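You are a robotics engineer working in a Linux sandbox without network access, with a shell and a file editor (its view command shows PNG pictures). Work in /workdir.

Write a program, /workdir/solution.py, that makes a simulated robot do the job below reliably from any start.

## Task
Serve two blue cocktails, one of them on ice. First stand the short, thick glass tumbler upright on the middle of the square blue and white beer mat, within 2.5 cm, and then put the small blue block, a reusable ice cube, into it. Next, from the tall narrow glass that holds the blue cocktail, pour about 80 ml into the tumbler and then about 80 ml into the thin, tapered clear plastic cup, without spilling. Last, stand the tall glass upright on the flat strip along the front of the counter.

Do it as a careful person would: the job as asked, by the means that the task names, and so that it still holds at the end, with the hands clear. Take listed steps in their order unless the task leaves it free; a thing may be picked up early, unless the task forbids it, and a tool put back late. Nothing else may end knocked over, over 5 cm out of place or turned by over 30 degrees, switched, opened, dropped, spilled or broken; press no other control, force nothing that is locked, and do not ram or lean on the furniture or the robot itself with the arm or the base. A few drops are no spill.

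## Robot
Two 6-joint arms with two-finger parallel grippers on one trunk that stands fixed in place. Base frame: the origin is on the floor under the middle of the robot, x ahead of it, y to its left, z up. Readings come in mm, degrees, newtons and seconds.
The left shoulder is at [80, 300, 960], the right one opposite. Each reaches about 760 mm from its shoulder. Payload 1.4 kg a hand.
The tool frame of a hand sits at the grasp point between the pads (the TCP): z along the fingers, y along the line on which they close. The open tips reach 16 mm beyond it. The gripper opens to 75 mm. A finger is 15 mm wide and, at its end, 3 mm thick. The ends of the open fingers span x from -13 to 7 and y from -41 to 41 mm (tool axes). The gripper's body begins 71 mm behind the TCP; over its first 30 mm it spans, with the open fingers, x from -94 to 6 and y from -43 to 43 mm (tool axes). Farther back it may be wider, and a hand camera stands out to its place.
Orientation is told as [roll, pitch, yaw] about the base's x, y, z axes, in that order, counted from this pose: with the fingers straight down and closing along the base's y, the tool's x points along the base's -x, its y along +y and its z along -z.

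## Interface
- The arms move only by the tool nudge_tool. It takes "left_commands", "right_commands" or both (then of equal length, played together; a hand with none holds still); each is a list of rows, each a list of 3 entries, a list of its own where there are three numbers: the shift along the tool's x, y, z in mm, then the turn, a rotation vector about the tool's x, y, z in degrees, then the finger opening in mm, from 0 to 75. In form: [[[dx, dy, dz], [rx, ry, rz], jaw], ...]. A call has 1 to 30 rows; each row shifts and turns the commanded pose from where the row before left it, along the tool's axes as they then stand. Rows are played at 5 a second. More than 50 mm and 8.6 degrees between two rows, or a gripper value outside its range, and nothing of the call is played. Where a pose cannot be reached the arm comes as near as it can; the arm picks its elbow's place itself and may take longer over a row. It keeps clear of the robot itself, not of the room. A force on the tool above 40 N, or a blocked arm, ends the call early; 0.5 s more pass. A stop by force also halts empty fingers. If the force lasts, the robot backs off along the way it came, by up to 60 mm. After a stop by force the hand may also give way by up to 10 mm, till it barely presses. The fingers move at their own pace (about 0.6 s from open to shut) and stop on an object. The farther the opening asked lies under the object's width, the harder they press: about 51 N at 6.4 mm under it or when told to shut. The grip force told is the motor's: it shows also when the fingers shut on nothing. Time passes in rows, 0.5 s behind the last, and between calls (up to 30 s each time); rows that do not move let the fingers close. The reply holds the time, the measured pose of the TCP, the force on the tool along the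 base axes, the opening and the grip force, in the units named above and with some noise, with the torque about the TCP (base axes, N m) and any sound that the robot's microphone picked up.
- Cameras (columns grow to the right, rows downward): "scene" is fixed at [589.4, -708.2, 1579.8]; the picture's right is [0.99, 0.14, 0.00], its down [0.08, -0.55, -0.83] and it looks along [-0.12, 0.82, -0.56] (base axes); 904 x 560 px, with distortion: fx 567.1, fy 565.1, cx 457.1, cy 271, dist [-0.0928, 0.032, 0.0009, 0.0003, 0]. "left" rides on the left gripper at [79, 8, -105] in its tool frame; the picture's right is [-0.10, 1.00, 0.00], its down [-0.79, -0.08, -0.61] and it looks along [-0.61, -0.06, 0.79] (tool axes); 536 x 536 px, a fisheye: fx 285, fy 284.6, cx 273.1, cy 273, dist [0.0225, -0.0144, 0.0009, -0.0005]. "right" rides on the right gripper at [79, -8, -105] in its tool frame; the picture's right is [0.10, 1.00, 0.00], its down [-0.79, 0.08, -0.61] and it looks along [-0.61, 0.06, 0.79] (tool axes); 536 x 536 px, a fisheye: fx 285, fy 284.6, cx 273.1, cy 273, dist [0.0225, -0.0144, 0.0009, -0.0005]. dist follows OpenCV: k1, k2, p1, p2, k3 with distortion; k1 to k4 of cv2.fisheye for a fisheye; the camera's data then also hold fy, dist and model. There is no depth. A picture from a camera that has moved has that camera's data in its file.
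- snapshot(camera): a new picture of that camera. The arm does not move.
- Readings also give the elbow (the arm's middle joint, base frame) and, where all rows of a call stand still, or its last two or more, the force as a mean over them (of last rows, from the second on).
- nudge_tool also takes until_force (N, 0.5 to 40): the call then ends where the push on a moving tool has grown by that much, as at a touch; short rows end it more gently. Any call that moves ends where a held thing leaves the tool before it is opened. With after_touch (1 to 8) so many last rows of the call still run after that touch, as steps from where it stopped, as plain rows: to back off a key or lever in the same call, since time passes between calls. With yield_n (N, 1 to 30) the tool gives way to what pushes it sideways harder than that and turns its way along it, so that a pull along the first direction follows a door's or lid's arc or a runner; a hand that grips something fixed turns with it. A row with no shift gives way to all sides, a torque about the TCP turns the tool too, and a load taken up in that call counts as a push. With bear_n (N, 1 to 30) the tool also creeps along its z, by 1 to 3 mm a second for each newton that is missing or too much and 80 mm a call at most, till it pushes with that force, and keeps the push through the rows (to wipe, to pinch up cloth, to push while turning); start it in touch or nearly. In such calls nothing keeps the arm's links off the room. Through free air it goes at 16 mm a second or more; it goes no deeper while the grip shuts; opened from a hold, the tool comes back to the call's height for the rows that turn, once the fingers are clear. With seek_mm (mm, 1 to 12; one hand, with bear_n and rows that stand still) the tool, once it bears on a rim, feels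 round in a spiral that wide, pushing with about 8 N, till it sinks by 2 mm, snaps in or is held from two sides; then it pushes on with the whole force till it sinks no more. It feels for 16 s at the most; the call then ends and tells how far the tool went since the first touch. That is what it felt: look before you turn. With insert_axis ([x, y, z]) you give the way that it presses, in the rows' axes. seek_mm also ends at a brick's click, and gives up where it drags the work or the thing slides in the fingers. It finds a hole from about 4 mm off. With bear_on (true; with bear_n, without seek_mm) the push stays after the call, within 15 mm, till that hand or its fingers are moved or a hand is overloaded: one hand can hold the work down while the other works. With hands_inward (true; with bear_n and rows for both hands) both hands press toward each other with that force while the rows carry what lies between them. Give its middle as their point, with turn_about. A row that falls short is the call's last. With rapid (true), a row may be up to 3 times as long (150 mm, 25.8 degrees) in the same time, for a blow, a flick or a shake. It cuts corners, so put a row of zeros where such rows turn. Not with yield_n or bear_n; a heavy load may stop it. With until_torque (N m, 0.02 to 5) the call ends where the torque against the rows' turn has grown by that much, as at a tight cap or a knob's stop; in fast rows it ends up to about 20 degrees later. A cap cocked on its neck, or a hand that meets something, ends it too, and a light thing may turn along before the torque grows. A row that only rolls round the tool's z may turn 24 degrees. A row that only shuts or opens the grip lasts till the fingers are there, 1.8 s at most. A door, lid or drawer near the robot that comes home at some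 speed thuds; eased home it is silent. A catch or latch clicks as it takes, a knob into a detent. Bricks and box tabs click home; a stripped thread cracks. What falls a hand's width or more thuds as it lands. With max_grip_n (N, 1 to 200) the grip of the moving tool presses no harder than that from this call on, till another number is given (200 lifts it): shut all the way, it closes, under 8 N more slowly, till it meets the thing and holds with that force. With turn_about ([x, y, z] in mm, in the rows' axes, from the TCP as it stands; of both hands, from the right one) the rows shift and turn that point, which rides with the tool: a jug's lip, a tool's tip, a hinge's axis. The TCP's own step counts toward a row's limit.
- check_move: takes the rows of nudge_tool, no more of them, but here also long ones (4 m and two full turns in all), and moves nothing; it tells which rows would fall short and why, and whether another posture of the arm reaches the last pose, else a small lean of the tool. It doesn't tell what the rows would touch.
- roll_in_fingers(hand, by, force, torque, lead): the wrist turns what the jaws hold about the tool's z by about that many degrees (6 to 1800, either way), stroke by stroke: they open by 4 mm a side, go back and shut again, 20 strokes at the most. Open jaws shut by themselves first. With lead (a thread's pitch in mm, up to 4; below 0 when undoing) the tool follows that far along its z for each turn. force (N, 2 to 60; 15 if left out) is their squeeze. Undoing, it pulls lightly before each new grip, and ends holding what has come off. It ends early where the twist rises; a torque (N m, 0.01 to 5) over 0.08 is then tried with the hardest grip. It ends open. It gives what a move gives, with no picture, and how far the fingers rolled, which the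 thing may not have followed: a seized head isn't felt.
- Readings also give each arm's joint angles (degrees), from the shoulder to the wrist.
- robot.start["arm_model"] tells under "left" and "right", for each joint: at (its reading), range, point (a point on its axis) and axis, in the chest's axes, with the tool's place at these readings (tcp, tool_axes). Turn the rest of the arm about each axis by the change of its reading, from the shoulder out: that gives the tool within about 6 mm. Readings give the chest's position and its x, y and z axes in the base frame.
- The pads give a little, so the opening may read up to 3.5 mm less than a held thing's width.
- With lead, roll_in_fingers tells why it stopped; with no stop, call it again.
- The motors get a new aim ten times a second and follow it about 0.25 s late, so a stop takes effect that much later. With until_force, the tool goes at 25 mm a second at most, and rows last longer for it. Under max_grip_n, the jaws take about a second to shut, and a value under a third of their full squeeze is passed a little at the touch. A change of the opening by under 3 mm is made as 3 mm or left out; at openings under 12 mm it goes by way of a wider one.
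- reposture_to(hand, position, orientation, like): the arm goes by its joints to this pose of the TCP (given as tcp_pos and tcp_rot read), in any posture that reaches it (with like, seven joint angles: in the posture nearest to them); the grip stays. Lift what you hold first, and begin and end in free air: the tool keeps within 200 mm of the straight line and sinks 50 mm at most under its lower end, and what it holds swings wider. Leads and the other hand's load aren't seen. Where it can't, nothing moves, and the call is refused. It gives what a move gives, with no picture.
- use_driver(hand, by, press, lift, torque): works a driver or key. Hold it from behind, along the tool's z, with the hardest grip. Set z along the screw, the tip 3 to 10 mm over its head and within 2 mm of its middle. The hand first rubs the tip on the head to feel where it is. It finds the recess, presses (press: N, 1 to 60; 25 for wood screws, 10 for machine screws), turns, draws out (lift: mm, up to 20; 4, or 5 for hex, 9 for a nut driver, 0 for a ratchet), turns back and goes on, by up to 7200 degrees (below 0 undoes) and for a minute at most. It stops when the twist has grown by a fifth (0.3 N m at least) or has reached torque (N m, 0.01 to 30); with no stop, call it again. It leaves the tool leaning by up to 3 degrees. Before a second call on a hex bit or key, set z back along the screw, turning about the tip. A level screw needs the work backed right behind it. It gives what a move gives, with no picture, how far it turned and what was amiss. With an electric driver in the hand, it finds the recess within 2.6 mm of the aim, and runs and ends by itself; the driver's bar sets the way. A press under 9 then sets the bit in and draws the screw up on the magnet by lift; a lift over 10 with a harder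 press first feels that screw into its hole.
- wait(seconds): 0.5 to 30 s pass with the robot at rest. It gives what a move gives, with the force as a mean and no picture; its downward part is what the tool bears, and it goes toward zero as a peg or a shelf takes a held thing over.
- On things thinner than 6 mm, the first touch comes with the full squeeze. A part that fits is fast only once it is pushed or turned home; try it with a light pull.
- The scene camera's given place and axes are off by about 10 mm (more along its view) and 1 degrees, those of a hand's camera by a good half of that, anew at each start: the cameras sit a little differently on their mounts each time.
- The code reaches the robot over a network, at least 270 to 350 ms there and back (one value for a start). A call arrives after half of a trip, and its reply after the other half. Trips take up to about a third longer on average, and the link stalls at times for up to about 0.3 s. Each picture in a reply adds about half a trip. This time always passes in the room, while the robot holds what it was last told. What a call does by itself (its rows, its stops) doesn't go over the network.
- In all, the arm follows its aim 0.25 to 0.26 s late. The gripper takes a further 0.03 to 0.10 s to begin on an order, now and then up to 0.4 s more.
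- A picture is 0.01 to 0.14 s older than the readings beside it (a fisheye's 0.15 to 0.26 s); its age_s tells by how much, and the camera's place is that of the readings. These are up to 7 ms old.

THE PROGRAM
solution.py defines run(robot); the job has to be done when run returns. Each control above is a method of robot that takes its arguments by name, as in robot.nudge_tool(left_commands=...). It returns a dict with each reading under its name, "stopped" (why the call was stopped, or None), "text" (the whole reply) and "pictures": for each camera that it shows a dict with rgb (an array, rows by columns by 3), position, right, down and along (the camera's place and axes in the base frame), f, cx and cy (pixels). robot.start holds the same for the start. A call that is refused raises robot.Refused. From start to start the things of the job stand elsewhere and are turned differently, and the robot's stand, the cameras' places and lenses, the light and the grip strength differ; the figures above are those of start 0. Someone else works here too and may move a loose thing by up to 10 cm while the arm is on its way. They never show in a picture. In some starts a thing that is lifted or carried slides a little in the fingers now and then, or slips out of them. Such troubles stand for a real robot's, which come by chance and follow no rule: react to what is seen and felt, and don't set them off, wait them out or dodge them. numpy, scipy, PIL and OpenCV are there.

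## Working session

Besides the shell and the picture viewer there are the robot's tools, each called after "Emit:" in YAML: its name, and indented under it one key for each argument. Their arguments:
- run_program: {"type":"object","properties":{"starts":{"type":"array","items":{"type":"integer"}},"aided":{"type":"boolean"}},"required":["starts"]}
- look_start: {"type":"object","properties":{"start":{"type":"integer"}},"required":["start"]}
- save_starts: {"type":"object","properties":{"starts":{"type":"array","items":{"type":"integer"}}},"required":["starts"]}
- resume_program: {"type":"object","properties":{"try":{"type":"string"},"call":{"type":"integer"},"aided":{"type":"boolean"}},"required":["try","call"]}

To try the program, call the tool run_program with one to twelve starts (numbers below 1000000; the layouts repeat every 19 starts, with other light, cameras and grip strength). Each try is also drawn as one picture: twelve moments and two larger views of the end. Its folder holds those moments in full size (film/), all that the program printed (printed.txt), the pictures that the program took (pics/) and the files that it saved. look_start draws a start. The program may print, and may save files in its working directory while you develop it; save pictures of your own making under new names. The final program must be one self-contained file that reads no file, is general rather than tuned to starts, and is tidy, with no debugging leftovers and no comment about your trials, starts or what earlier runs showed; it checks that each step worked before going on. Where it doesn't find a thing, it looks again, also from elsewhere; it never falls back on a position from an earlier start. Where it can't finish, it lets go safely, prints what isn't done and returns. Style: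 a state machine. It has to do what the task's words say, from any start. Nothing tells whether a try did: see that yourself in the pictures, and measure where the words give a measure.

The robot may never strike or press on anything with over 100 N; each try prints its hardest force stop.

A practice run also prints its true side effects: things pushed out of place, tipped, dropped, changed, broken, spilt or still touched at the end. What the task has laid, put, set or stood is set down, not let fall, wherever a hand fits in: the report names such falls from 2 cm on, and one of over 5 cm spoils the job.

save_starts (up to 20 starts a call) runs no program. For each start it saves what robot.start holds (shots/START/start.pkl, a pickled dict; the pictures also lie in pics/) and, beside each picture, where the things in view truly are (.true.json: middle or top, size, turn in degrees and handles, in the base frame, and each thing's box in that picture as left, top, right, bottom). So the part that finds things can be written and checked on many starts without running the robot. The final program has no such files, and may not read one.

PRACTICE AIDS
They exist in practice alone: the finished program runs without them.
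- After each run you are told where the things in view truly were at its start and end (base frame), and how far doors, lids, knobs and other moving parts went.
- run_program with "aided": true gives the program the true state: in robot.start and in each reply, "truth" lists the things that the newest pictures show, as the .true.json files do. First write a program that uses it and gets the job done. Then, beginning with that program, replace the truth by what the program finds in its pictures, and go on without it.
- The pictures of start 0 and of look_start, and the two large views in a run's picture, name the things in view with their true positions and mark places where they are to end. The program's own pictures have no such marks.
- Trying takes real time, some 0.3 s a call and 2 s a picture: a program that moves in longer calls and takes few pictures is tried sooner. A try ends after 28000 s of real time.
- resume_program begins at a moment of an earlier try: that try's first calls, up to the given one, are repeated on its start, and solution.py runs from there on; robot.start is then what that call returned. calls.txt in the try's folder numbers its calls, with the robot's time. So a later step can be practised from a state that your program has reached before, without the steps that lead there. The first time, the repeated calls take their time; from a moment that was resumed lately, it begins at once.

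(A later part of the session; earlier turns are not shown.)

```bash
cd /workdir; cat src/h_plan.py
```

```text
# ---------------------------------------------------------------- planning

GLASS_PITCH, GLASS_GRIP = 75.0, 88.0   # the tool's pitch on the tall glass, and the height at which it takes it
WEDGE = 17.5                           # the pitch at which a finger's two edges slope alike
LIFT = 30.0
OPENINGS = {"tumbler": 36.0, "cube": 62.0, "glass": 75.0}


class Grasp(NamedTuple):
    merit: float
    hand: Hand
    pose: tuple
    ready: tuple   # the pose from which it is approached
    load: Load


class Pour(NamedTuple):
    """A way to tip the tall glass over a vessel."""
    target: str
    rim: np.ndarray    # the middle of its rim when this was planned
    direction: float   # the bearing in which the glass tips
    azimuth: float     # the fingers' bearing while it is upright
    back: float        # how far it is drawn in while it is upright, to spare the arm's reach

    def holds(self, world):
        return flat_distance(self.rim, world.top(self.target)) < 25

    def poses(self, world, load, tilts):
        """The tool's poses for some tilts. The lip comes over the vessel's middle and stays clear of its rim."""
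        rim, ahead, angles = world.top(self.target), heading(self.direction), np.radians(tilts)
        forward = np.interp(tilts, [0, 42, 55], [-75, -10, 0])
        height = np.maximum(np.interp(tilts, [0, 42, 55, 70, 80], [195, 61, 51, 36, 29]),
                            COUNTER + 25 + GLASS.height * np.cos(angles) - rim[2])
        upright = load.upright(self.azimuth)
        lip = load.foot + GLASS.height * load.axes[:, 2] + GLASS.ring * ahead @ upright
        axes = Rotation.from_rotvec(angles[:, None] * np.cross(UP, ahead)).as_matrix() @ upright
        drawn_in = np.interp(tilts, [0, 30], [self.back, 0])[:, None] * heading(self.azimuth)
        return rim + forward[:, None] * ahead + height[:, None] * UP - drawn_in - axes @ lip, axes


def retreat(name, axes):
    """The way from a grasp to where the open fingers are well clear of the thing."""
    if name == "glass":
        return 10 * UP - 65 * np.cross(axes[..., 1], UP)
    return 60 * UP + 0 * axes[..., 1]


def grasp_poses(name, place, radial):
    """Positions, axes and pitches of the tool for the ways to take a thing, from about the bearing `radial`."""
    if name == "glass":
        azimuth, pitch = combinations(radial + np.arange(-60, 61, 7.5), [GLASS_PITCH])
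        return place[:3] + GLASS_GRIP * UP + 0 * heading(azimuth), attitude(azimuth, pitch), pitch
    if name == "tumbler":   # pinched by its wall, which holds the better the steeper the fingers are
        azimuth, pitch, side = combinations(radial + np.arange(-60, 61, 12), (25, 35, 44, 48, 51, 54, 57, 60), (-1, 1))
        depth, aside, reach = 2 + 22 * np.cos(np.radians(pitch)), 37.5 * side, 0.7
    else:                   # by its top, so that it can be lowered far into the tumbler
        azimuth, pitch = combinations(place[3] + np.arange(4) * 90, (17, 24, 30, 35, 40, 44, 48, 52, 56))
        depth, aside, reach = np.full(len(pitch), 10.0), 0 * pitch, 2.0
    ahead = np.minimum(reach * depth * np.tan(np.radians(pitch - WEDGE)), 12)
    tips = (place[:3] + (SHAPES[name].height - depth)[:, None] * UP + aside[:, None] * heading(azimuth + 90)
            + ahead[:, None] * heading(azimuth))
    axes = attitude(azimuth, pitch)
    return tips - 16 * axes[..., 2], axes, pitch


class Planner:
    """Chooses poses and ways that the arms can reach and that keep clear of everything on the map."""

    def __init__(self, world):
        self.world = world

    def clearance(self, hand, positions, axes, opening, load=None, ignore=()):
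        middles, radii = hand.body(positions, axes, opening)
        if load:
            middles = np.concatenate([middles, posed(load.hull(), positions, axes)], -2)
            radii = np.r_[radii, np.zeros(len(load.hull()))]
        return (np.minimum(self.world.gaps(middles, ignore), middles[..., 2] - self.world.floor()) - radii).min(-1)

    def comfort(self, hand, positions, axes, opening, load=None, ignore=(), standing=False):
        """How well the hand can take each pose: up to 10, and below 0 if it can't. A `standing` load is let be."""
        clearance = self.clearance(hand, positions, axes, opening, None if standing else load, ignore)
        return np.minimum(np.minimum(hand.ease(positions, axes, load) - 2, (clearance - 6) / 2), 10)

    def hazard(self, load, positions, axes):
        """How far each pose takes a load from where it is carried safely: low, over the strip and off its edge."""
        if not load:
            return np.zeros(positions.shape[:-1])
        (x, _, z), strip = np.moveaxis(positions + axes @ load.foot, -1, 0), self.world.strip
        near, far = min(strip.min() + 15, strip.mean() - 50), strip.mean() + 90
        return np.maximum(z - COUNTER - LIFT, 0) + 4 * np.maximum(near - x, 0) + np.maximum(x - far, 0)

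    def grasp(self, hands, name, onward):
        """The best grasp on a thing, or None. onward(hand, load) tells how comfortably the job can go on from it."""
        place, opening, best, known = self.world.places[name], OPENINGS[name], None, {}
        for hand in hands:
            positions, axes, pitches = grasp_poses(name, place, bearing(place[:3] - hand.arm.base))
            ready = positions + retreat(name, axes)
            comforts = np.min([self.comfort(hand, at, axes, opening, ignore=[name]) for at in (positions, ready)], 0)
            for i in np.flatnonzero(comforts > 0):
                load = Load(name, (place[:3] - positions[i]) @ axes[i], axes[i].T @ turn([0, 0, place[3]]), pitches[i])
                kind = (hand.name, *np.round(load.foot))
                if kind not in known:
                    known[kind] = onward(hand, load)
                comfort = min(comforts[i], known[kind], hand.ease(positions[i] + LIFT * UP, axes[i], load) - 2)
                swing = np.linalg.norm(turn_vector(hand.aim[1].T @ axes[i]))
                merit = min(comfort, 6) + 0.2 * comfort - 0.2 * pitches[i] - 0.02 * swing
                if comfort > 0 and (best is None or merit > best.merit):
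                    best = Grasp(merit, hand, (positions[i], axes[i]), (ready[i], axes[i]), load)
        return best

    def placing(self, hand, load, feet, ignore=()):
        """The best pose for standing a load with its foot at one of `feet`, and how comfortable that is."""
        if not len(feet):
            return None, -np.inf
        which, swing = combinations(np.arange(len(feet)), np.arange(-70, 71, 7))
        feet, ignore = np.array(feet)[which.astype(int)], [load.name, *ignore]
        axes = load.upright(bearing(feet - hand.arm.base) + swing)
        positions, opening = feet - axes @ load.foot, OPENINGS[load.name]
        comforts = np.min([self.comfort(hand, positions, axes, opening, load, ignore, standing=True),
                           self.comfort(hand, positions + LIFT * UP, axes, opening, load, ignore, standing=True),
                           self.comfort(hand, positions + retreat(load.name, axes), axes, opening, None, ignore)], 0)
        turning = np.abs((bearing(axes[..., 1]) - bearing(hand.aim[1][:, 1]) + 180) % 360 - 180)
        i = np.argmax(comforts - 0.02 * np.abs(swing) - 0.02 * turning
                      - 0.01 * np.linalg.norm(positions - hand.aim[0], axis=1))
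        return (positions[i], axes[i]), comforts[i]

    def free_spots(self, name, depths, ys):
        """The places of a grid along the strip where a thing would stand well clear of the others and the mat."""
        spots = np.stack(combinations(self.world.strip.mean() + np.array(depths), ys, [COUNTER]), 1)
        gaps = np.minimum(self.world.gaps(spots, [name]),
                          np.linalg.norm(spots - self.world.places["mat"][:3], axis=1) - MAT.radius + 20)
        return spots[gaps > SHAPES[name].radius + 45]

    def pour(self, hand, load, target):
        """The best way to pour into a vessel, and how comfortable that is."""
        rim, tilts, best = self.world.top(target), np.array([0, 15, 30, 42, 55, 70, 84]), None
        radial, back = bearing(rim - hand.arm.base), np.clip(flat_distance(rim, hand.arm.base) - 510, 0, 130)
        for swing, aside in zip(*combinations(np.arange(-60, 61, 10), (-76, -68, -60, 60, 68, 76))):
            pour = Pour(target, rim, radial + swing + aside, radial + swing, back)
            positions, axes = pour.poses(self.world, load, tilts)
            comfort = hand.ease(positions, axes, load).min() - 2
            if comfort > 0:
                others = self.clearance(hand, positions, axes, 62, load, ["glass", target])
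                comfort = min(comfort, 10, (others.min() - 6) / 2)
            merit = comfort - 0.02 * abs(swing) - 0.1 * abs(abs(aside) - 66)
            if best is None or (comfort > 0, merit) > (best[2] > 0, best[0]):
                best = merit, pour, comfort
        return best[1:]

    def above(self, hand, pose, by):
        """A pose some way above another, drawn in or out as far as the arm's reach demands."""
        shifts = np.array([0, -30, 30, -60, 60, -90, -120])
        positions = pose[0] + by * UP + shifts[:, None] * heading(bearing(pose[0] - hand.arm.base))
        comforts = self.comfort(hand, positions, np.tile(pose[1], (len(shifts), 1, 1)), hand.opening, hand.load)
        return positions[np.argmax(np.minimum(comforts, 2))], pose[1]

    def sights(self, hand, positions, axes, name, place):
        """For many poses of a hand: the share of a thing's outline in its camera's sight, how far and how steeply."""
        shape, frame = SHAPES[name], turn([0, 0, place[3]])
        eyes = positions + axes @ hand.mount[0]
        points = posed(shape.outline((eyes[0] - place[:3]) @ frame)[0][::5], place[:3], frame)
        pixels, view = hand.pixels((points - positions[:, None]) @ axes), hand.blank
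        seen = hand.masked(view, hand.opening, hand.load).sees(pixels)
        seen &= view.sees(pixels + 0.1 * (pixels - view.middle))
        lines = points[:, None] + np.linspace(0.1, 0.9, 7)[:, None] * (eyes[:, None] - points)[:, :, None]
        seen &= self.world.gaps(lines, [name]).min(-1) > -6
        rays = eyes - place[:3] - shape.height * UP
        distances = np.linalg.norm(rays, axis=1)
        return seen.mean(1), distances, np.degrees(np.arcsin(rays[:, 2] / distances))

    def vantage(self, hand, name, place, near, count=1200):
        """A pose, `near` itself if that will do, from which the hand's camera shows a thing well, and its cost."""
        shape, draw = SHAPES[name], RANDOM.uniform
        azimuth = bearing(place[:3] - hand.arm.base) + draw(-45, 45, count)
        if hand.load:   # the camera looks up from under the fingers, so a hand that is nearly level has to nod
            axes = hand.load.upright(azimuth) @ turn([0, max(hand.load.pitch - 55, 0), 0])
        else:
            axes = attitude(azimuth, draw(15, 65, count))
        steep = np.radians(draw(shape.lowest_view + 4, 65, count))[:, None]
        away = np.sin(steep) * UP - np.cos(steep) * heading(azimuth + draw(-40, 40, count))
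        eyes = place[:3] + shape.height * UP + draw(150, shape.farthest_view - 40, count)[:, None] * away
        positions = eyes - axes @ hand.mount[0]
        if hand.load:   # half of the tries neither raise nor lower it
            positions[::2, 2] = near[0][2]
        positions, axes = np.concatenate([[near[0]], positions]), np.concatenate([[near[1]], axes])
        reached = hand.ease(positions, axes, hand.load) > 2
        if not reached.any():
            return None, np.inf
        positions, axes = positions[reached], axes[reached]
        travel = np.linalg.norm(positions - near[0], axis=1) / 120 + np.linalg.norm(axes - near[1], axis=(1, 2))
        comforts = self.comfort(hand, positions, axes, hand.opening, hand.load)
        shares, distances, slopes = self.sights(hand, positions, axes, name, place)
        costs = (travel + np.maximum(distances - 220, 0) / 50 + np.maximum(shape.lowest_view + 12 - slopes, 0) / 6
                 + 7 * (1 - shares) - (comforts + 3 * (travel == 0)) / 4)
        if hand.load:
            way = np.linalg.norm(positions - hand.aim[0], axis=1) + np.linalg.norm(positions - near[0], axis=1)
            hazards = np.maximum(self.hazard(hand.load, positions, axes), self.hazard(hand.load, *near))
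            costs += way / 100 + hazards / 40 + np.minimum(hazards, 40) / 8
        costs[(comforts < 5 * (travel > 0)) | (shares < 0.65) | (slopes < shape.lowest_view)
              | (distances > shape.farthest_view - 30)] = np.inf
        i = np.argmin(costs)
        return (positions[i], axes[i]), costs[i]

    def route(self, hand, goal, count=150):
        """Poses that lead the hand to `goal` within its reach, with room to spare and little hazard to its load."""
        start, draw = hand.aim, RANDOM.uniform
        frames = blend([start, goal], np.array([0.0, 1.0]), np.linspace(0, 1, 101))[1]
        marks = np.linspace(0, 3, 31)
        mixing = np.stack([np.interp(marks, np.arange(4), corner) for corner in np.eye(4)], 1)
        best, way = -np.inf, None
        for attempt, boldness in enumerate((0.0, 0.5, 1.0, 1.0, *[1.5, 1.2] * 8)):
            n = count if boldness else 1
            shares = np.stack([np.zeros(n), draw(0, 0.4, n), draw(0.6, 1, n), np.ones(n)], 1)
            corners = start[0] + shares[..., None] * (goal[0] - start[0])
            outward = unit((corners[:, 1:3] - hand.arm.base) * [1, 1, 0])
            lifts = draw(-10, 170, (n, 2, 1)) * (draw(0, 1, (n, 1, 1)) < 0.6)
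            corners[:, 1:3] += boldness * (lifts * UP + draw(-140, 120, (n, 2, 1)) * outward
                                           + draw(-50, 50, (n, 2, 1)) * np.cross(UP, outward))
            shares[:, 1:3] += boldness * draw(-0.4, 0.4, (n, 2))
            if way:   # half of the tries vary the best way so far
                corners[::2, 1:3] = way[0] + draw(-40, 40, (n // 2, 2, 3)) * draw(0.2, 1, (n // 2, 1, 1))
                shares[::2, 1:3] = way[1] + draw(-0.1, 0.1, (n // 2, 2))
            shares = np.clip(shares, 0, 1)
            positions, axes = mixing @ corners, frames[np.rint(100 * shares @ mixing.T).astype(int)]
            eases = hand.ease(positions, axes, hand.load)
            reached = eases.min(1) > min(1.5, eases[0, 0], max(eases[0, -1], -1)) - 0.5
            if not reached.any():
                continue
            corners, shares, positions, axes = (part[reached] for part in (corners, shares, positions, axes))
            clearances = self.clearance(hand, positions, axes, hand.opening, hand.load)
            ends = [np.minimum(clearances[:, [k]], 30) + 0.25 * np.linalg.norm(positions - pose[0], axis=2)
                    for k, pose in ((0, start), (-1, goal))]
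            shortfalls = (np.minimum(np.minimum(*ends), 30) - clearances).max(1)
            lengths = np.linalg.norm(np.diff(corners, axis=1), axis=2).sum(1)
            hazards = self.hazard(hand.load, positions, axes)
            hazards = hazards.max(1) - hazards[:, [0, -1]].max(1)
            merits = np.where(shortfalls < 12, -shortfalls - 0.015 * lengths - 0.2 * hazards, -np.inf)
            k = np.argmax(merits)
            if merits[k] > best:
                best, way, shortfall, hazard = merits[k], (corners[k, 1:3], shares[k, 1:3]), shortfalls[k], hazards[k]
            if way and shortfall < 3 and (hazard < 5 or attempt > 9):
                break
        if not way:
            raise Setback(f"the {hand.name} hand has no free way")
        return [*zip(way[0], frames[np.rint(100 * way[1]).astype(int)]), goal]
```

```bash
cd /workdir; cat src/*.py > solution.py; python3 -m py_compile solution.py && echo ok; awk 'length>120' solution.py | wc -l; grep -nE "instrument|pickle|open\(" solution.py; cp solution.py /tmp/sol_028.py; rm -rf /tmp/src_028; cp -r src /tmp/src_028; python3 -c "
for s in (11001,11003,11005,11006,11010,11016,11017,11018,11002,11008,11012,11014): print(s, s%19)"
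```

```text
ok
0
11001 0
11003 2
11005 4
11006 5
11010 9
11016 15
11017 16
11018 17
11002 1
11008 7
11012 11
11014 13
```

Emit:
run_program:
  starts: [11001,11002,11003,11005,11006,11008,11010,11012,11014,11016,11017,11018]

```text
start 11001: the program ran to its end; ended at 373 s after 162 calls; force stops 0; side effects: none; picture: runs/028_start11001/film.png
truly, at the start (base frame, mm): tumbler middle [488.0, 273.0, 946.0], turned -110.0 degrees; beer mat middle [515.0, -81.0, 901.0], turned 162.0 degrees; small block middle [526.0, 64.0, 922.0], turned 73.0 degrees; tall glass middle [598.0, -195.0, 975.0], turned -97.0 degrees; plastic cup middle [700.0, -205.0, 933.0], turned -90.0 degrees; counter front strip top [510.0, 200.0, 900.0], turned -90.0 degrees; third lane key middle [403.0, 286.0, 775.0], slid to -0.0 (shut 0.0, open 5.0); fifth lane key middle [403.0, -205.0, 775.0], slid to -0.0 (shut 0.0, open 5.0); sixth lane key middle [403.0, -448.0, 775.0], slid to -0.0 (shut 0.0, open 5.0); second lane key middle [403.0, 521.0, 775.0], slid to -0.0 (shut 0.0, open 5.0); fourth lane key middle [403.0, 43.0, 775.0], slid to -0.0 (shut 0.0, open 5.0); fifth cup carrier middle [701.0, -205.0, 886.0], slid to 334.8 (shut 0.0, open 335.0)
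truly, at the end (base frame, mm): tumbler middle [517.0, -79.0, 948.0], turned -178.0 degrees; beer mat middle [515.0, -81.0, 901.0], turned 161.0 degrees; small block middle [518.0, -79.0, 936.0], turned 48.0 degrees; tall glass middle [557.0, -286.0, 975.0], turned -93.0 degrees; plastic cup middle [700.0, -204.0, 933.0], turned -90.0 degrees; counter front strip top [510.0, 200.0, 900.0], turned -90.0 degrees; sixth lane key middle [403.0, -448.0, 775.0], slid to -0.0 (shut 0.0, open 5.0); fifth lane key middle [403.0, -205.0, 775.0], slid to -0.0 (shut 0.0, open 5.0)
truly, parts that move: third lane key slides from 0 (shut) to 5 (open) mm: -0 at the start, -0 to -0 on the way, -0 at the end; fifth lane key slides from 0 (shut) to 5 (open) mm: -0 at the start, -0 to -0 on the way, -0 at the end; sixth lane key slides from 0 (shut) to 5 (open) mm: -0 at the start, -0 to -0 on the way, -0 at the end; second lane key slides from 0 (shut) to 5 (open) mm: -0 at the start, -0 to -0 on the way, -0 at the end; fourth lane key slides from 0 (shut) to 5 (open) mm: -0 at the start, -0 to -0 on the way, -0 at the end; fifth cup carrier slides from 0 (shut) to 335 (open) mm: 334.8 at the start, 334.8 to 334.8 on the way, 334.8 at the end; sixth cup carrier slides from 0 (shut) to 377 (open) mm: 0 at the start, 0 to 0 on the way, 0 at the end
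Setback: the left hand has no free way
Setback: the left hand has no free way
Setback: the right hand was stopped: stopped in row 15 (right hand): the held thing left the tool; the commanded pose is now the measured one
Poured into the tumbler: 77 ml
Poured into the cup: 83 ml

start 11002: the program ran to its end; ended at 328 s after 146 calls; force stops 0; side effects: none; picture: runs/028_start11002/film.png
truly, at the start (base frame, mm): tumbler middle [538.0, 125.0, 946.0], turned -54.0 degrees; beer mat middle [560.0, -88.0, 901.0], turned -93.0 degrees; small block middle [466.0, -113.0, 922.0], turned -47.0 degrees; tall glass middle [478.0, -308.0, 975.0], turned 36.0 degrees; plastic cup middle [700.0, -255.0, 933.0], turned -90.0 degrees; counter front strip top [510.0, 150.0, 900.0], turned -90.0 degrees; fifth lane key middle [403.0, -255.0, 775.0], slid to -0.0 (shut 0.0, open 5.0); third lane key middle [403.0, 236.0, 775.0], slid to -0.0 (shut 0.0, open 5.0); second lane key middle [403.0, 471.0, 775.0], slid to -0.0 (shut 0.0, open 5.0); fourth lane key middle [403.0, -7.0, 775.0], slid to -0.0 (shut 0.0, open 5.0); sixth lane key middle [403.0, -498.0, 775.0], slid to -0.0 (shut 0.0, open 5.0); fifth cup carrier middle [701.0, -255.0, 886.0], slid to 334.8 (shut 0.0, open 335.0); first lane key middle [403.0, 712.0, 775.0], slid to -0.0 (shut 0.0, open 5.0)
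truly, at the end (base frame, mm): tumbler middle [563.0, -86.0, 948.0], turned -130.0 degrees; beer mat middle [560.0, -88.0, 901.0], turned -93.0 degrees; small block middle [563.0, -86.0, 936.0], turned -68.0 degrees; tall glass middle [533.0, -329.0, 975.0], turned 18.0 degrees; plastic cup middle [700.0, -253.0, 933.0], turned -89.0 degrees; counter front strip top [510.0, 150.0, 900.0], turned -90.0 degrees; fifth lane key middle [403.0, -255.0, 775.0], slid to -0.0 (shut 0.0, open 5.0); sixth lane key middle [403.0, -498.0, 775.0], slid to -0.0 (shut 0.0, open 5.0); fifth cup carrier middle [701.0, -255.0, 886.0], slid to 334.8 (shut 0.0, open 335.0)
truly, parts that move: fifth lane key slides from 0 (shut) to 5 (open) mm: -0 at the start, -0 to -0 on the way, -0 at the end; third lane key slides from 0 (shut) to 5 (open) mm: -0 at the start, -0 to -0 on the way, -0 at the end; second lane key slides from 0 (shut) to 5 (open) mm: -0 at the start, -0 to -0 on the way, -0 at the end; fourth lane key slides from 0 (shut) to 5 (open) mm: -0 at the start, -0 to -0 on the way, -0 at the end; sixth lane key slides from 0 (shut) to 5 (open) mm: -0 at the start, -0 to -0 on the way, -0 at the end; fifth cup carrier slides from 0 (shut) to 335 (open) mm: 334.8 at the start, 334.8 to 334.8 on the way, 334.8 at the end; first lane key slides from 0 (shut) to 5 (open) mm: -0 at the start, -0 to -0 on the way, -0 at the end; sixth cup carrier slides from 0 (shut) to 377 (open) mm: 0 at the start, 0 to 0 on the way, 0 at the end
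Poured into the tumbler: 84 ml
Poured into the cup: 75 ml

start 11003: the program ran to its end; ended at 399 s after 177 calls; force stops 0; side effects: none; picture: runs/028_start11003/film.png
truly, at the start (base frame, mm): tumbler middle [594.0, -20.0, 946.0], turned 172.0 degrees; beer mat middle [561.0, -169.0, 901.0], turned -99.0 degrees; small block middle [414.0, 22.0, 922.0], turned 89.0 degrees; tall glass middle [466.0, -213.0, 975.0], turned 96.0 degrees; plastic cup middle [700.0, -305.0, 933.0], turned -90.0 degrees; counter front strip top [510.0, 100.0, 900.0], turned -90.0 degrees; fifth lane key middle [403.0, -305.0, 775.0], slid to -0.0 (shut 0.0, open 5.0); third lane key middle [403.0, 186.0, 775.0], slid to -0.0 (shut 0.0, open 5.0); second lane key middle [403.0, 421.0, 775.0], slid to -0.0 (shut 0.0, open 5.0); sixth lane key middle [403.0, -548.0, 775.0], slid to -0.0 (shut 0.0, open 5.0); fourth lane key middle [403.0, -57.0, 775.0], slid to -0.0 (shut 0.0, open 5.0); first lane key middle [403.0, 662.0, 775.0], slid to -0.0 (shut 0.0, open 5.0); fifth cup carrier middle [701.0, -305.0, 886.0], slid to 334.8 (shut 0.0, open 335.0)
truly, at the end (base frame, mm): tumbler middle [548.0, -164.0, 948.0], turned 107.0 degrees; beer mat middle [561.0, -169.0, 901.0], turned -99.0 degrees; small block middle [548.0, -165.0, 936.0], turned 105.0 degrees; tall glass middle [526.0, -385.0, 975.0], turned 67.0 degrees; plastic cup middle [700.0, -303.0, 933.0], turned -90.0 degrees; counter front strip top [510.0, 100.0, 900.0], turned -90.0 degrees; fifth lane key middle [403.0, -305.0, 775.0], slid to -0.0 (shut 0.0, open 5.0); second lane key middle [403.0, 421.0, 775.0], slid to -0.0 (shut 0.0, open 5.0); sixth lane key middle [403.0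, -548.0, 775.0], slid to -0.0 (shut 0.0, open 5.0); third lane key middle [403.0, 186.0, 775.0], slid to -0.0 (shut 0.0, open 5.0); first lane key middle [403.0, 662.0, 775.0], slid to -0.0 (shut 0.0, open 5.0); fifth cup carrier middle [701.0, -305.0, 886.0], slid to 334.8 (shut 0.0, open 335.0); fourth lane key middle [403.0, -57.0, 775.0], slid to -0.0 (shut 0.0, open 5.0)
truly, parts that move: fifth lane key slides from 0 (shut) to 5 (open) mm: -0 at the start, -0 to -0 on the way, -0 at the end; third lane key slides from 0 (shut) to 5 (open) mm: -0 at the start, -0 to -0 on the way, -0 at the end; second lane key slides from 0 (shut) to 5 (open) mm: -0 at the start, -0 to -0 on the way, -0 at the end; sixth lane key slides from 0 (shut) to 5 (open) mm: -0 at the start, -0 to -0 on the way, -0 at the end; fourth lane key slides from 0 (shut) to 5 (open) mm: -0 at the start, -0 to -0 on the way, -0 at the end; first lane key slides from 0 (shut) to 5 (open) mm: -0 at the start, -0 to -0 on the way, -0 at the end; fifth cup carrier slides from 0 (shut) to 335 (open) mm: 334.8 at the start, 334.8 to 334.8 on the way, 334.8 at the end; sixth cup carrier slides from 0 (shut) to 377 (open) mm: 0 at the start, 0 to 0 on the way, 0 at the end
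Poured into the tumbler: 83 ml
Poured into the cup: 80 ml

start 11005: the program ran to its end; ended at 312 s after 143 calls; force stops 0; side effects: none; picture: runs/028_start11005/film.png
truly, at the start (base frame, mm): tumbler middle [585.0, 71.0, 946.0], turned -19.0 degrees; beer mat middle [480.0, -211.0, 901.0], turned 4.0 degrees; small block middle [543.0, -113.0, 922.0], turned -67.0 degrees; tall glass middle [566.0, -443.0, 975.0], turned -123.0 degrees; plastic cup middle [700.0, -255.0, 933.0], turned -90.0 degrees; counter front strip top [510.0, 150.0, 900.0], turned -90.0 degrees; fifth lane key middle [403.0, -255.0, 775.0], slid to -0.0 (shut 0.0, open 5.0); third lane key middle [403.0, 236.0, 775.0], slid to -0.0 (shut 0.0, open 5.0); second lane key middle [403.0, 471.0, 775.0], slid to -0.0 (shut 0.0, open 5.0); sixth lane key middle [403.0, -498.0, 775.0], slid to -0.0 (shut 0.0, open 5.0); fourth lane key middle [403.0, -7.0, 775.0], slid to -0.0 (shut 0.0, open 5.0); fifth cup carrier middle [701.0, -255.0, 886.0], slid to 334.8 (shut 0.0, open 335.0); first lane key middle [403.0, 712.0, 775.0], slid to -0.0 (shut 0.0, open 5.0)
truly, at the end (base frame, mm): tumbler middle [480.0, -209.0, 948.0], turned -38.0 degrees; beer mat middle [480.0, -211.0, 901.0], turned 4.0 degrees; small block middle [480.0, -209.0, 936.0], turned -79.0 degrees; tall glass middle [546.0, -330.0, 975.0], turned -126.0 degrees; plastic cup middle [700.0, -253.0, 933.0], turned -91.0 degrees; counter front strip top [510.0, 150.0, 900.0], turned -90.0 degrees; second lane key middle [403.0, 471.0, 775.0], slid to -0.0 (shut 0.0, open 5.0); fifth lane key middle [403.0, -255.0, 775.0], slid to -0.0 (shut 0.0, open 5.0); third lane key middle [403.0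, 236.0, 775.0], slid to -0.0 (shut 0.0, open 5.0); sixth lane key middle [403.0, -498.0, 775.0], slid to -0.0 (shut 0.0, open 5.0); fifth cup carrier middle [701.0, -255.0, 886.0], slid to 334.8 (shut 0.0, open 335.0)
truly, parts that move: fifth lane key slides from 0 (shut) to 5 (open) mm: -0 at the start, -0 to -0 on the way, -0 at the end; third lane key slides from 0 (shut) to 5 (open) mm: -0 at the start, -0 to -0 on the way, -0 at the end; second lane key slides from 0 (shut) to 5 (open) mm: -0 at the start, -0 to -0 on the way, -0 at the end; sixth lane key slides from 0 (shut) to 5 (open) mm: -0 at the start, -0 to -0 on the way, -0 at the end; fourth lane key slides from 0 (shut) to 5 (open) mm: -0 at the start, -0 to -0 on the way, -0 at the end; fifth cup carrier slides from 0 (shut) to 335 (open) mm: 334.8 at the start, 334.8 to 334.8 on the way, 334.8 at the end; first lane key slides from 0 (shut) to 5 (open) mm: -0 at the start, -0 to -0 on the way, -0 at the end; fourth cup carrier slides from 0 (shut) to 319 (open) mm: 0 at the start, 0 to 0 on the way, 0 at the end
Poured into the tumbler: 74 ml
Poured into the cup: 80 ml

start 11006: the program ran to its end; ended at 426 s after 191 calls; force stops 0; side effects: none; picture: runs/028_start11006/film.png
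truly, at the start (base frame, mm): tumbler middle [589.0, 22.0, 946.0], turned 175.0 degrees; beer mat middle [449.0, -241.0, 901.0], turned 87.0 degrees; small block middle [454.0, -112.0, 922.0], turned -47.0 degrees; tall glass middle [621.0, -466.0, 975.0], turned 131.0 degrees; plastic cup middle [700.0, -305.0, 933.0], turned -90.0 degrees; counter front strip top [510.0, 100.0, 900.0], turned -90.0 degrees; fifth lane key middle [403.0, -305.0, 775.0], slid to -0.0 (shut 0.0, open 5.0); third lane key middle [403.0, 186.0, 775.0], slid to -0.0 (shut 0.0, open 5.0); second lane key middle [403.0, 421.0, 775.0], slid to -0.0 (shut 0.0, open 5.0); sixth lane key middle [403.0, -548.0, 775.0], slid to -0.0 (shut 0.0, open 5.0); fourth lane key middle [403.0, -57.0, 775.0], slid to -0.0 (shut 0.0, open 5.0); first lane key middle [403.0, 662.0, 775.0], slid to -0.0 (shut 0.0, open 5.0); fifth cup carrier middle [701.0, -305.0, 886.0], slid to 334.8 (shut 0.0, open 335.0)
truly, at the end (base frame, mm): tumbler middle [447.0, -243.0, 948.0], turned 169.0 degrees; beer mat middle [449.0, -241.0, 901.0], turned 86.0 degrees; small block middle [448.0, -244.0, 936.0], turned -81.0 degrees; tall glass middle [547.0, -390.0, 975.0], turned 141.0 degrees; plastic cup middle [700.0, -303.0, 933.0], turned -89.0 degrees; counter front strip top [510.0, 100.0, 900.0], turned -90.0 degrees; fifth lane key middle [403.0, -305.0, 775.0], slid to -0.0 (shut 0.0, open 5.0); second lane key middle [403.0, 421.0, 775.0], slid to -0.0 (shut 0.0, open 5.0); sixth lane key middle [403.0, -548.0, 775.0], slid to -0.0 (shut 0.0, open 5.0); third lane key middle [403.0, 186.0, 775.0], slid to -0.0 (shut 0.0, open 5.0); first lane key middle [403.0, 662.0, 775.0], slid to -0.0 (shut 0.0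, open 5.0); fifth cup carrier middle [701.0, -305.0, 886.0], slid to 334.8 (shut 0.0, open 335.0); fourth lane key middle [403.0, -57.0, 775.0], slid to -0.0 (shut 0.0, open 5.0)
truly, parts that move: fifth lane key slides from 0 (shut) to 5 (open) mm: -0 at the start, -0 to -0 on the way, -0 at the end; third lane key slides from 0 (shut) to 5 (open) mm: -0 at the start, -0 to -0 on the way, -0 at the end; second lane key slides from 0 (shut) to 5 (open) mm: -0 at the start, -0 to -0 on the way, -0 at the end; sixth lane key slides from 0 (shut) to 5 (open) mm: -0 at the start, -0 to -0 on the way, -0 at the end; fourth lane key slides from 0 (shut) to 5 (open) mm: -0 at the start, -0 to -0 on the way, -0 at the end; first lane key slides from 0 (shut) to 5 (open) mm: -0 at the start, -0 to -0 on the way, -0 at the end; fifth cup carrier slides from 0 (shut) to 335 (open) mm: 334.8 at the start, 334.8 to 334.8 on the way, 334.8 at the end; fourth cup carrier slides from 0 (shut) to 319 (open) mm: 0 at the start, 0 to 0 on the way, 0 at the end
Setback: the glass slid in the fingers
Poured into the tumbler: 84 ml
Poured into the cup: 90 ml

start 11008: the program ran to its end; ended at 333 s after 145 calls; force stops 0; side effects: none; picture: runs/028_start11008/film.png
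truly, at the start (base frame, mm): tumbler middle [541.0, 225.0, 946.0], turned 121.0 degrees; beer mat middle [491.0, -47.0, 901.0], turned -142.0 degrees; small block middle [433.0, 148.0, 922.0], turned 81.0 degrees; tall glass middle [508.0, -268.0, 975.0], turned -146.0 degrees; plastic cup middle [700.0, -205.0, 933.0], turned -90.0 degrees; counter front strip top [510.0, 200.0, 900.0], turned -90.0 degrees; third lane key middle [403.0, 286.0, 775.0], slid to -0.0 (shut 0.0, open 5.0); fifth lane key middle [403.0, -205.0, 775.0], slid to -0.0 (shut 0.0, open 5.0); sixth lane key middle [403.0, -448.0, 775.0], slid to -0.0 (shut 0.0, open 5.0); second lane key middle [403.0, 521.0, 775.0], slid to -0.0 (shut 0.0, open 5.0); fourth lane key middle [403.0, 43.0, 775.0], slid to -0.0 (shut 0.0, open 5.0); fifth cup carrier middle [701.0, -205.0, 886.0], slid to 334.8 (shut 0.0, open 335.0)
truly, at the end (base frame, mm): tumbler middle [488.0, -50.0, 948.0], turned 70.0 degrees; beer mat middle [491.0, -47.0, 901.0], turned -142.0 degrees; small block middle [488.0, -49.0, 936.0], turned 51.0 degrees; tall glass middle [511.0, -177.0, 975.0], turned -116.0 degrees; plastic cup middle [700.0, -207.0, 933.0], turned -89.0 degrees; counter front strip top [510.0, 200.0, 900.0], turned -90.0 degrees; sixth lane key middle [403.0, -448.0, 775.0], slid to -0.0 (shut 0.0, open 5.0); fifth lane key middle [403.0, -205.0, 775.0], slid to -0.0 (shut 0.0, open 5.0)
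truly, parts that move: third lane key slides from 0 (shut) to 5 (open) mm: -0 at the start, -0 to -0 on the way, -0 at the end; fifth lane key slides from 0 (shut) to 5 (open) mm: -0 at the start, -0 to -0 on the way, -0 at the end; sixth lane key slides from 0 (shut) to 5 (open) mm: -0 at the start, -0 to -0 on the way, -0 at the end; second lane key slides from 0 (shut) to 5 (open) mm: -0 at the start, -0 to -0 on the way, -0 at the end; fourth lane key slides from 0 (shut) to 5 (open) mm: -0 at the start, -0 to -0 on the way, -0 at the end; fifth cup carrier slides from 0 (shut) to 335 (open) mm: 334.8 at the start, 334.8 to 334.8 on the way, 334.8 at the end; fourth cup carrier slides from 0 (shut) to 319 (open) mm: 0 at the start, 0 to 0 on the way, 0 at the end
Poured into the tumbler: 77 ml
Poured into the cup: 77 ml

start 11010: the program ran to its end; ended at 382 s after 162 calls; force stops 0; side effects: none; picture: runs/028_start11010/film.png
truly, at the start (base frame, mm): tumbler middle [498.0, 126.0, 946.0], turned 1.0 degrees; beer mat middle [528.0, -72.0, 901.0], turned -103.0 degrees; small block middle [513.0, 22.0, 922.0], turned -4.0 degrees; tall glass middle [589.0, -229.0, 975.0], turned 127.0 degrees; plastic cup middle [700.0, -255.0, 933.0], turned -90.0 degrees; counter front strip top [510.0, 150.0, 900.0], turned -90.0 degrees; fifth lane key middle [403.0, -255.0, 775.0], slid to -0.0 (shut 0.0, open 5.0); third lane key middle [403.0, 236.0, 775.0], slid to -0.0 (shut 0.0, open 5.0); second lane key middle [403.0, 471.0, 775.0], slid to -0.0 (shut 0.0, open 5.0); sixth lane key middle [403.0, -498.0, 775.0], slid to -0.0 (shut 0.0, open 5.0); fourth lane key middle [403.0, -7.0, 775.0], slid to -0.0 (shut 0.0, open 5.0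); fifth cup carrier middle [701.0, -255.0, 886.0], slid to 334.8 (shut 0.0, open 335.0); first lane key middle [403.0, 712.0, 775.0], slid to -0.0 (shut 0.0, open 5.0)
truly, at the end (base frame, mm): tumbler middle [529.0, -73.0, 948.0], turned -34.0 degrees; beer mat middle [528.0, -72.0, 901.0], turned -103.0 degrees; small block middle [529.0, -73.0, 936.0], turned 31.0 degrees; tall glass middle [553.0, -356.0, 975.0], turned 125.0 degrees; plastic cup middle [701.0, -253.0, 933.0], turned -86.0 degrees; counter front strip top [510.0, 150.0, 900.0], turned -90.0 degrees; fifth lane key middle [403.0, -255.0, 775.0], slid to -0.0 (shut 0.0, open 5.0); sixth lane key middle [403.0, -498.0, 775.0], slid to -0.0 (shut 0.0, open 5.0); fifth cup carrier middle [701.0, -255.0, 886.0], slid to 334.8 (shut 0.0, open 335.0)
truly, parts that move: fifth lane key slides from 0 (shut) to 5 (open) mm: -0 at the start, -0 to -0 on the way, -0 at the end; third lane key slides from 0 (shut) to 5 (open) mm: -0 at the start, -0 to -0 on the way, -0 at the end; second lane key slides from 0 (shut) to 5 (open) mm: -0 at the start, -0 to -0 on the way, -0 at the end; sixth lane key slides from 0 (shut) to 5 (open) mm: -0 at the start, -0 to -0 on the way, -0 at the end; fourth lane key slides from 0 (shut) to 5 (open) mm: -0 at the start, -0 to -0 on the way, -0 at the end; fifth cup carrier slides from 0 (shut) to 335 (open) mm: 334.8 at the start, 334.8 to 334.8 on the way, 334.8 at the end; first lane key slides from 0 (shut) to 5 (open) mm: -0 at the start, -0 to -0 on the way, -0 at the end; sixth cup carrier slides from 0 (shut) to 377 (open) mm: 0 at the start, 0 to 0 on the way, 0 at the end
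Poured into the tumbler: 86 ml
Poured into the cup: 75 ml

start 11012: the program ran to its end; ended at 313 s after 139 calls; force stops 0; side effects: none; picture: runs/028_start11012/film.png
truly, at the start (base frame, mm): tumbler middle [425.0, 164.0, 946.0], turned 15.0 degrees; beer mat middle [579.0, -35.0, 901.0], turned 162.0 degrees; small block middle [425.0, -79.0, 922.0], turned 69.0 degrees; tall glass middle [552.0, -323.0, 975.0], turned -142.0 degrees; plastic cup middle [650.0, -155.0, 933.0], turned -90.0 degrees; counter front strip top [460.0, 250.0, 900.0], turned -90.0 degrees; third lane key middle [353.0, 336.0, 775.0], slid to -0.0 (shut 0.0, open 5.0); sixth lane key middle [353.0, -398.0, 775.0], slid to -0.0 (shut 0.0, open 5.0); fourth lane key middle [353.0, 93.0, 775.0], slid to -0.0 (shut 0.0, open 5.0); second lane key middle [353.0, 571.0, 775.0], slid to -0.0 (shut 0.0, open 5.0); fifth lane key middle [353.0, -155.0, 775.0], slid to -0.0 (shut 0.0, open 5.0)
truly, at the end (base frame, mm): tumbler middle [582.0, -35.0, 948.0], turned 12.0 degrees; beer mat middle [579.0, -35.0, 901.0], turned 162.0 degrees; small block middle [583.0, -35.0, 936.0], turned 27.0 degrees; tall glass middle [511.0, -240.0, 975.0], turned -154.0 degrees; plastic cup middle [650.0, -153.0, 933.0], turned -90.0 degrees; counter front strip top [460.0, 250.0, 900.0], turned -90.0 degrees; sixth lane key middle [353.0, -398.0, 775.0], slid to -0.0 (shut 0.0, open 5.0); fifth lane key middle [353.0, -155.0, 775.0], slid to -0.0 (shut 0.0, open 5.0); fourth lane key middle [353.0, 93.0, 775.0], slid to -0.0 (shut 0.0, open 5.0); fifth cup carrier middle [651.0, -155.0, 886.0], slid to 334.8 (shut 0.0, open 335.0)
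truly, parts that move: third lane key slides from 0 (shut) to 5 (open) mm: -0 at the start, -0 to -0 on the way, -0 at the end; sixth lane key slides from 0 (shut) to 5 (open) mm: -0 at the start, -0 to -0 on the way, -0 at the end; fourth lane key slides from 0 (shut) to 5 (open) mm: -0 at the start, -0 to -0 on the way, -0 at the end; second lane key slides from 0 (shut) to 5 (open) mm: -0 at the start, -0 to -0 on the way, -0 at the end; fifth lane key slides from 0 (shut) to 5 (open) mm: -0 at the start, -0 to -0 on the way, -0 at the end; fifth cup carrier slides from 0 (shut) to 335 (open) mm: 334.8 at the start, 334.8 to 334.8 on the way, 334.8 at the end; fourth cup carrier slides from 0 (shut) to 319 (open) mm: 0 at the start, 0 to 0 on the way, 0 at the end; sixth cup carrier slides from 0 (shut) to 377 (open) mm: 0 at the start, 0 to 0 on the way, 0 at the end
Poured into the tumbler: 79 ml
Poured into the cup: 79 ml

start 11014: the program ran to its end; ended at 390 s after 174 calls; force stops 0; side effects: none; picture: runs/028_start11014/film.png
truly, at the start (base frame, mm): tumbler middle [594.0, 37.0, 946.0], turned -84.0 degrees; beer mat middle [457.0, -24.0, 901.0], turned 165.0 degrees; small block middle [427.0, 170.0, 922.0], turned 88.0 degrees; tall glass middle [606.0, -268.0, 975.0], turned -19.0 degrees; plastic cup middle [700.0, -105.0, 933.0], turned -90.0 degrees; counter front strip top [510.0, 300.0, 900.0], turned -90.0 degrees; sixth lane key middle [403.0, -348.0, 775.0], slid to -0.0 (shut 0.0, open 5.0); third lane key middle [403.0, 386.0, 775.0], slid to -0.0 (shut 0.0, open 5.0); fourth lane key middle [403.0, 143.0, 775.0], slid to -0.0 (shut 0.0, open 5.0); fifth lane key middle [403.0, -105.0, 775.0], slid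 to -0.0 (shut 0.0, open 5.0); second lane key middle [403.0, 621.0, 775.0], slid to -0.0 (shut 0.0, open 5.0); fifth cup carrier middle [701.0, -105.0, 886.0], slid to 334.8 (shut 0.0, open 335.0)
truly, at the end (base frame, mm): tumbler middle [450.0, -23.0, 948.0], turned -124.0 degrees; beer mat middle [457.0, -24.0, 901.0], turned 165.0 degrees; small block middle [449.0, -23.0, 936.0], turned 51.0 degrees; tall glass middle [549.0, -209.0, 975.0], turned 34.0 degrees; plastic cup middle [700.0, -103.0, 933.0], turned -88.0 degrees; counter front strip top [510.0, 300.0, 900.0], turned -90.0 degrees; sixth lane key middle [403.0, -348.0, 775.0], slid to -0.0 (shut 0.0, open 5.0); fourth lane key middle [403.0, 143.0, 775.0], slid to -0.0 (shut 0.0, open 5.0); fifth lane key middle [403.0, -105.0, 775.0], slid to -0.0 (shut 0.0, open 5.0)
truly, parts that move: sixth lane key slides from 0 (shut) to 5 (open) mm: -0 at the start, -0 to -0 on the way, -0 at the end; third lane key slides from 0 (shut) to 5 (open) mm: -0 at the start, -0 to -0 on the way, -0 at the end; fourth lane key slides from 0 (shut) to 5 (open) mm: -0 at the start, -0 to -0 on the way, -0 at the end; fifth lane key slides from 0 (shut) to 5 (open) mm: -0 at the start, -0 to -0 on the way, -0 at the end; second lane key slides from 0 (shut) to 5 (open) mm: -0 at the start, -0 to -0 on the way, -0 at the end; fifth cup carrier slides from 0 (shut) to 335 (open) mm: 334.8 at the start, 334.8 to 334.8 on the way, 334.8 at the end; fourth cup carrier slides from 0 (shut) to 319 (open) mm: 0 at the start, 0 to 0 on the way, 0 at the end; sixth cup carrier slides from 0 (shut) to 377 (open) mm: 0 at the start, 0 to 0 on the way, 0 at the end
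Poured into the tumbler: 80 ml
Poured into the cup: 83 ml

start 11016: the program ran to its end; ended at 228 s after 108 calls; force stops 0; side effects: spoon glass is still touched; picture: runs/028_start11016/film.png
truly, at the start (base frame, mm): tumbler middle [602.0, 187.0, 946.0], turned 28.0 degrees; beer mat middle [597.0, 12.0, 901.0], turned -176.0 degrees; small block middle [476.0, 92.0, 922.0], turned -26.0 degrees; tall glass middle [459.0, -1.0, 975.0], turned 139.0 degrees; plastic cup middle [700.0, -305.0, 933.0], turned -90.0 degrees; counter front strip top [510.0, 100.0, 900.0], turned -90.0 degrees; fifth lane key middle [403.0, -305.0, 775.0], slid to -0.0 (shut 0.0, open 5.0); third lane key middle [403.0, 186.0, 775.0], slid to -0.0 (shut 0.0, open 5.0); second lane key middle [403.0, 421.0, 775.0], slid to -0.0 (shut 0.0, open 5.0); fourth lane key middle [403.0, -57.0, 775.0], slid to -0.0 (shut 0.0, open 5.0); sixth lane key middle [403.0, -548.0, 775.0], slid to -0.0 (shut 0.0, open 5.0); first lane key middle [403.0, 662.0, 775.0], slid to -0.0 (shut 0.0, open 5.0); fifth cup carrier middle [701.0, -305.0, 886.0], slid to 334.8 (shut 0.0, open 335.0)
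truly, at the end (base frame, mm): tumbler middle [600.0, 12.0, 948.0], turned -9.0 degrees; beer mat middle [597.0, 12.0, 901.0], turned -176.0 degrees; small block middle [476.0, 92.0, 922.0], turned -26.0 degrees; tall glass middle [457.0, -2.0, 980.0], turned 126.0 degrees; plastic cup middle [700.0, -305.0, 933.0], turned -90.0 degrees; counter front strip top [510.0, 100.0, 900.0], turned -90.0 degrees; fourth lane key middle [403.0, -57.0, 775.0], slid to -0.0 (shut 0.0, open 5.0); fifth lane key middle [403.0, -305.0, 775.0], slid to -0.0 (shut 0.0, open 5.0); third lane key middle [403.0, 186.0, 775.0], slid to -0.0 (shut 0.0, open 5.0); sixth lane key middle [403.0, -548.0, 775.0], slid to -0.0 (shut 0.0, open 5.0); fifth cup carrier middle [701.0, -305.0, 886.0], slid to 334.8 (shut 0.0, open 335.0)
truly, parts that move: fifth lane key slides from 0 (shut) to 5 (open) mm: -0 at the start, -0 to -0 on the way, -0 at the end; third lane key slides from 0 (shut) to 5 (open) mm: -0 at the start, -0 to -0 on the way, -0 at the end; second lane key slides from 0 (shut) to 5 (open) mm: -0 at the start, -0 to -0 on the way, -0 at the end; fourth lane key slides from 0 (shut) to 5 (open) mm: -0 at the start, -0 to -0 on the way, -0 at the end; sixth lane key slides from 0 (shut) to 5 (open) mm: -0 at the start, -0 to -0 on the way, -0 at the end; first lane key slides from 0 (shut) to 5 (open) mm: -0 at the start, -0 to -0 on the way, -0 at the end; fifth cup carrier slides from 0 (shut) to 335 (open) mm: 334.8 at the start, 334.8 to 334.8 on the way, 334.8 at the end; fourth cup carrier slides from 0 (shut) to 319 (open) mm: 0 at the start, 0 to 0 on the way, 0 at the end
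Setback: the cube can't be taken
Setback: the left hand was stopped: stopped in row 11 (left hand): the arm was blocked; the commanded pose is now the measured one
Setback: there is no place for the glass
Setback: there is no place for the glass
Setback: there is no place for the glass
Setback: there is no place for the glass
Setback: there is no place for the glass
Setback: there is no place for the glass
Setback: there is no place for the glass
Setback: there is no place for the glass
Setback: the left hand was stopped: stopped in row 11 (left hand): the arm was blocked; the commanded pose is now the measured one
Setback: the left hand was stopped: stopped in row 11 (left hand): the arm was blocked; the commanded pose is now the measured one
Setback: the left hand was stopped: stopped in row 11 (left hand): the arm was blocked; the commanded pose is now the measured one
Poured into the tumbler: 0 ml
Poured into the cup: 0 ml
Not done: putting the ice cube into the tumbler
Not done: pouring into the tumbler
Not done: pouring into the cup
Not done: standing the tall glass on the strip

start 11017: the program ran to its end; ended at 388 s after 170 calls; force stops 0; side effects: none; picture: runs/028_start11017/film.png
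truly, at the start (base frame, mm): tumbler middle [602.0, 145.0, 946.0], turned -146.0 degrees; beer mat middle [458.0, -142.0, 901.0], turned -89.0 degrees; small block middle [498.0, 82.0, 922.0], turned 57.0 degrees; tall glass middle [600.0, -247.0, 975.0], turned -127.0 degrees; plastic cup middle [700.0, -105.0, 933.0], turned -90.0 degrees; counter front strip top [510.0, 300.0, 900.0], turned -90.0 degrees; sixth lane key middle [403.0, -348.0, 775.0], slid to -0.0 (shut 0.0, open 5.0); third lane key middle [403.0, 386.0, 775.0], slid to -0.0 (shut 0.0, open 5.0); fourth lane key middle [403.0, 143.0, 775.0], slid to -0.0 (shut 0.0, open 5.0); fifth lane key middle [403.0, -105.0, 775.0], slid to -0.0 (shut 0.0, open 5.0); second lane key middle [403.0, 621.0, 775.0], slid to -0.0 (shut 0.0, open 5.0); fifth cup carrier middle [701.0, -105.0, 886.0], slid to 334.8 (shut 0.0, open 335.0)
truly, at the end (base frame, mm): tumbler middle [459.0, -145.0, 948.0], turned 179.0 degrees; beer mat middle [458.0, -142.0, 901.0], turned -89.0 degrees; tall glass middle [562.0, -268.0, 975.0], turned -141.0 degrees; plastic cup middle [701.0, -104.0, 933.0], turned -94.0 degrees; counter front strip top [510.0, 300.0, 900.0], turned -90.0 degrees; sixth lane key middle [403.0, -348.0, 775.0], slid to -0.0 (shut 0.0, open 5.0); fourth lane key middle [403.0, 143.0, 775.0], slid to -0.0 (shut 0.0, open 5.0); fifth lane key middle [403.0, -105.0, 775.0], slid to -0.0 (shut 0.0, open 5.0)
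truly, parts that move: sixth lane key slides from 0 (shut) to 5 (open) mm: -0 at the start, -0 to -0 on the way, -0 at the end; third lane key slides from 0 (shut) to 5 (open) mm: -0 at the start, -0 to -0 on the way, -0 at the end; fourth lane key slides from 0 (shut) to 5 (open) mm: -0 at the start, -0 to -0 on the way, -0 at the end; fifth lane key slides from 0 (shut) to 5 (open) mm: -0 at the start, -0 to -0 on the way, -0 at the end; second lane key slides from 0 (shut) to 5 (open) mm: -0 at the start, -0 to -0 on the way, -0 at the end; fifth cup carrier slides from 0 (shut) to 335 (open) mm: 334.8 at the start, 334.8 to 334.8 on the way, 334.8 at the end; fourth cup carrier slides from 0 (shut) to 319 (open) mm: 0 at the start, 0 to 0 on the way, 0 at the end; sixth cup carrier slides from 0 (shut) to 377 (open) mm: 0 at the start, 0 to 0 on the way, 0 at the end
Poured into the tumbler: 80 ml
Poured into the cup: 76 ml

start 11018: the program ran to its end; ended at 361 s after 153 calls; force stops 0; side effects: none; picture: runs/028_start11018/film.png
truly, at the start (base frame, mm): tumbler middle [484.0, 73.0, 946.0], turned -66.0 degrees; beer mat middle [435.0, -233.0, 901.0], turned -106.0 degrees; small block middle [461.0, -112.0, 922.0], turned -123.0 degrees; tall glass middle [522.0, -380.0, 975.0], turned 81.0 degrees; plastic cup middle [700.0, -355.0, 933.0], turned -90.0 degrees; counter front strip top [510.0, 50.0, 900.0], turned -90.0 degrees; fifth lane key middle [403.0, -355.0, 775.0], slid to -0.0 (shut 0.0, open 5.0); second lane key middle [403.0, 371.0, 775.0], slid to -0.0 (shut 0.0, open 5.0); third lane key middle [403.0, 136.0, 775.0], slid to -0.0 (shut 0.0, open 5.0); fourth lane key middle [403.0, -107.0, 775.0],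 slid to -0.0 (shut 0.0, open 5.0); sixth lane key middle [403.0, -598.0, 775.0], slid to -0.0 (shut 0.0, open 5.0); first lane key middle [403.0, 612.0, 775.0], slid to -0.0 (shut 0.0, open 5.0); fifth cup carrier middle [701.0, -355.0, 886.0], slid to 334.8 (shut 0.0, open 335.0)
truly, at the end (base frame, mm): tumbler middle [430.0, -234.0, 948.0], turned -91.0 degrees; beer mat middle [435.0, -233.0, 901.0], turned -106.0 degrees; small block middle [429.0, -234.0, 936.0], turned -122.0 degrees; tall glass middle [497.0, -361.0, 975.0], turned 98.0 degrees; plastic cup middle [701.0, -357.0, 933.0], turned -93.0 degrees; counter front strip top [510.0, 50.0, 900.0], turned -90.0 degrees; fifth lane key middle [403.0, -355.0, 775.0], slid to -0.0 (shut 0.0, open 5.0); second lane key middle [403.0, 371.0, 775.0], slid to -0.0 (shut 0.0, open 5.0); sixth lane key middle [403.0, -598.0, 775.0], slid to -0.0 (shut 0.0, open 5.0); third lane key middle [403.0, 136.0, 775.0], slid to -0.0 (shut 0.0, open 5.0); first lane key middle [403.0, 612.0, 775.0], slid to -0.0 (shut 0.0, open 5.0); fourth lane key middle [403.0, -107.0, 775.0], slid to -0.0 (shut 0.0, open 5.0); fifth cup carrier middle [701.0, -355.0, 886.0], slid to 334.8 (shut 0.0, open 335.0)
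truly, parts that move: fifth lane key slides from 0 (shut) to 5 (open) mm: -0 at the start, -0 to -0 on the way, -0 at the end; second lane key slides from 0 (shut) to 5 (open) mm: -0 at the start, -0 to -0 on the way, -0 at the end; third lane key slides from 0 (shut) to 5 (open) mm: -0 at the start, -0 to -0 on the way, -0 at the end; fourth lane key slides from 0 (shut) to 5 (open) mm: -0 at the start, -0 to -0 on the way, -0 at the end; sixth lane key slides from 0 (shut) to 5 (open) mm: -0 at the start, -0 to -0 on the way, -0 at the end; first lane key slides from 0 (shut) to 5 (open) mm: -0 at the start, -0 to -0 on the way, -0 at the end; fifth cup carrier slides from 0 (shut) to 335 (open) mm: 334.8 at the start, 334.8 to 334.8 on the way, 334.8 at the end; fourth cup carrier slides from 0 (shut) to 319 (open) mm: 0 at the start, 0 to 0 on the way, 0 at the end
Poured into the tumbler: 81 ml
Poured into the cup: 80 ml
```

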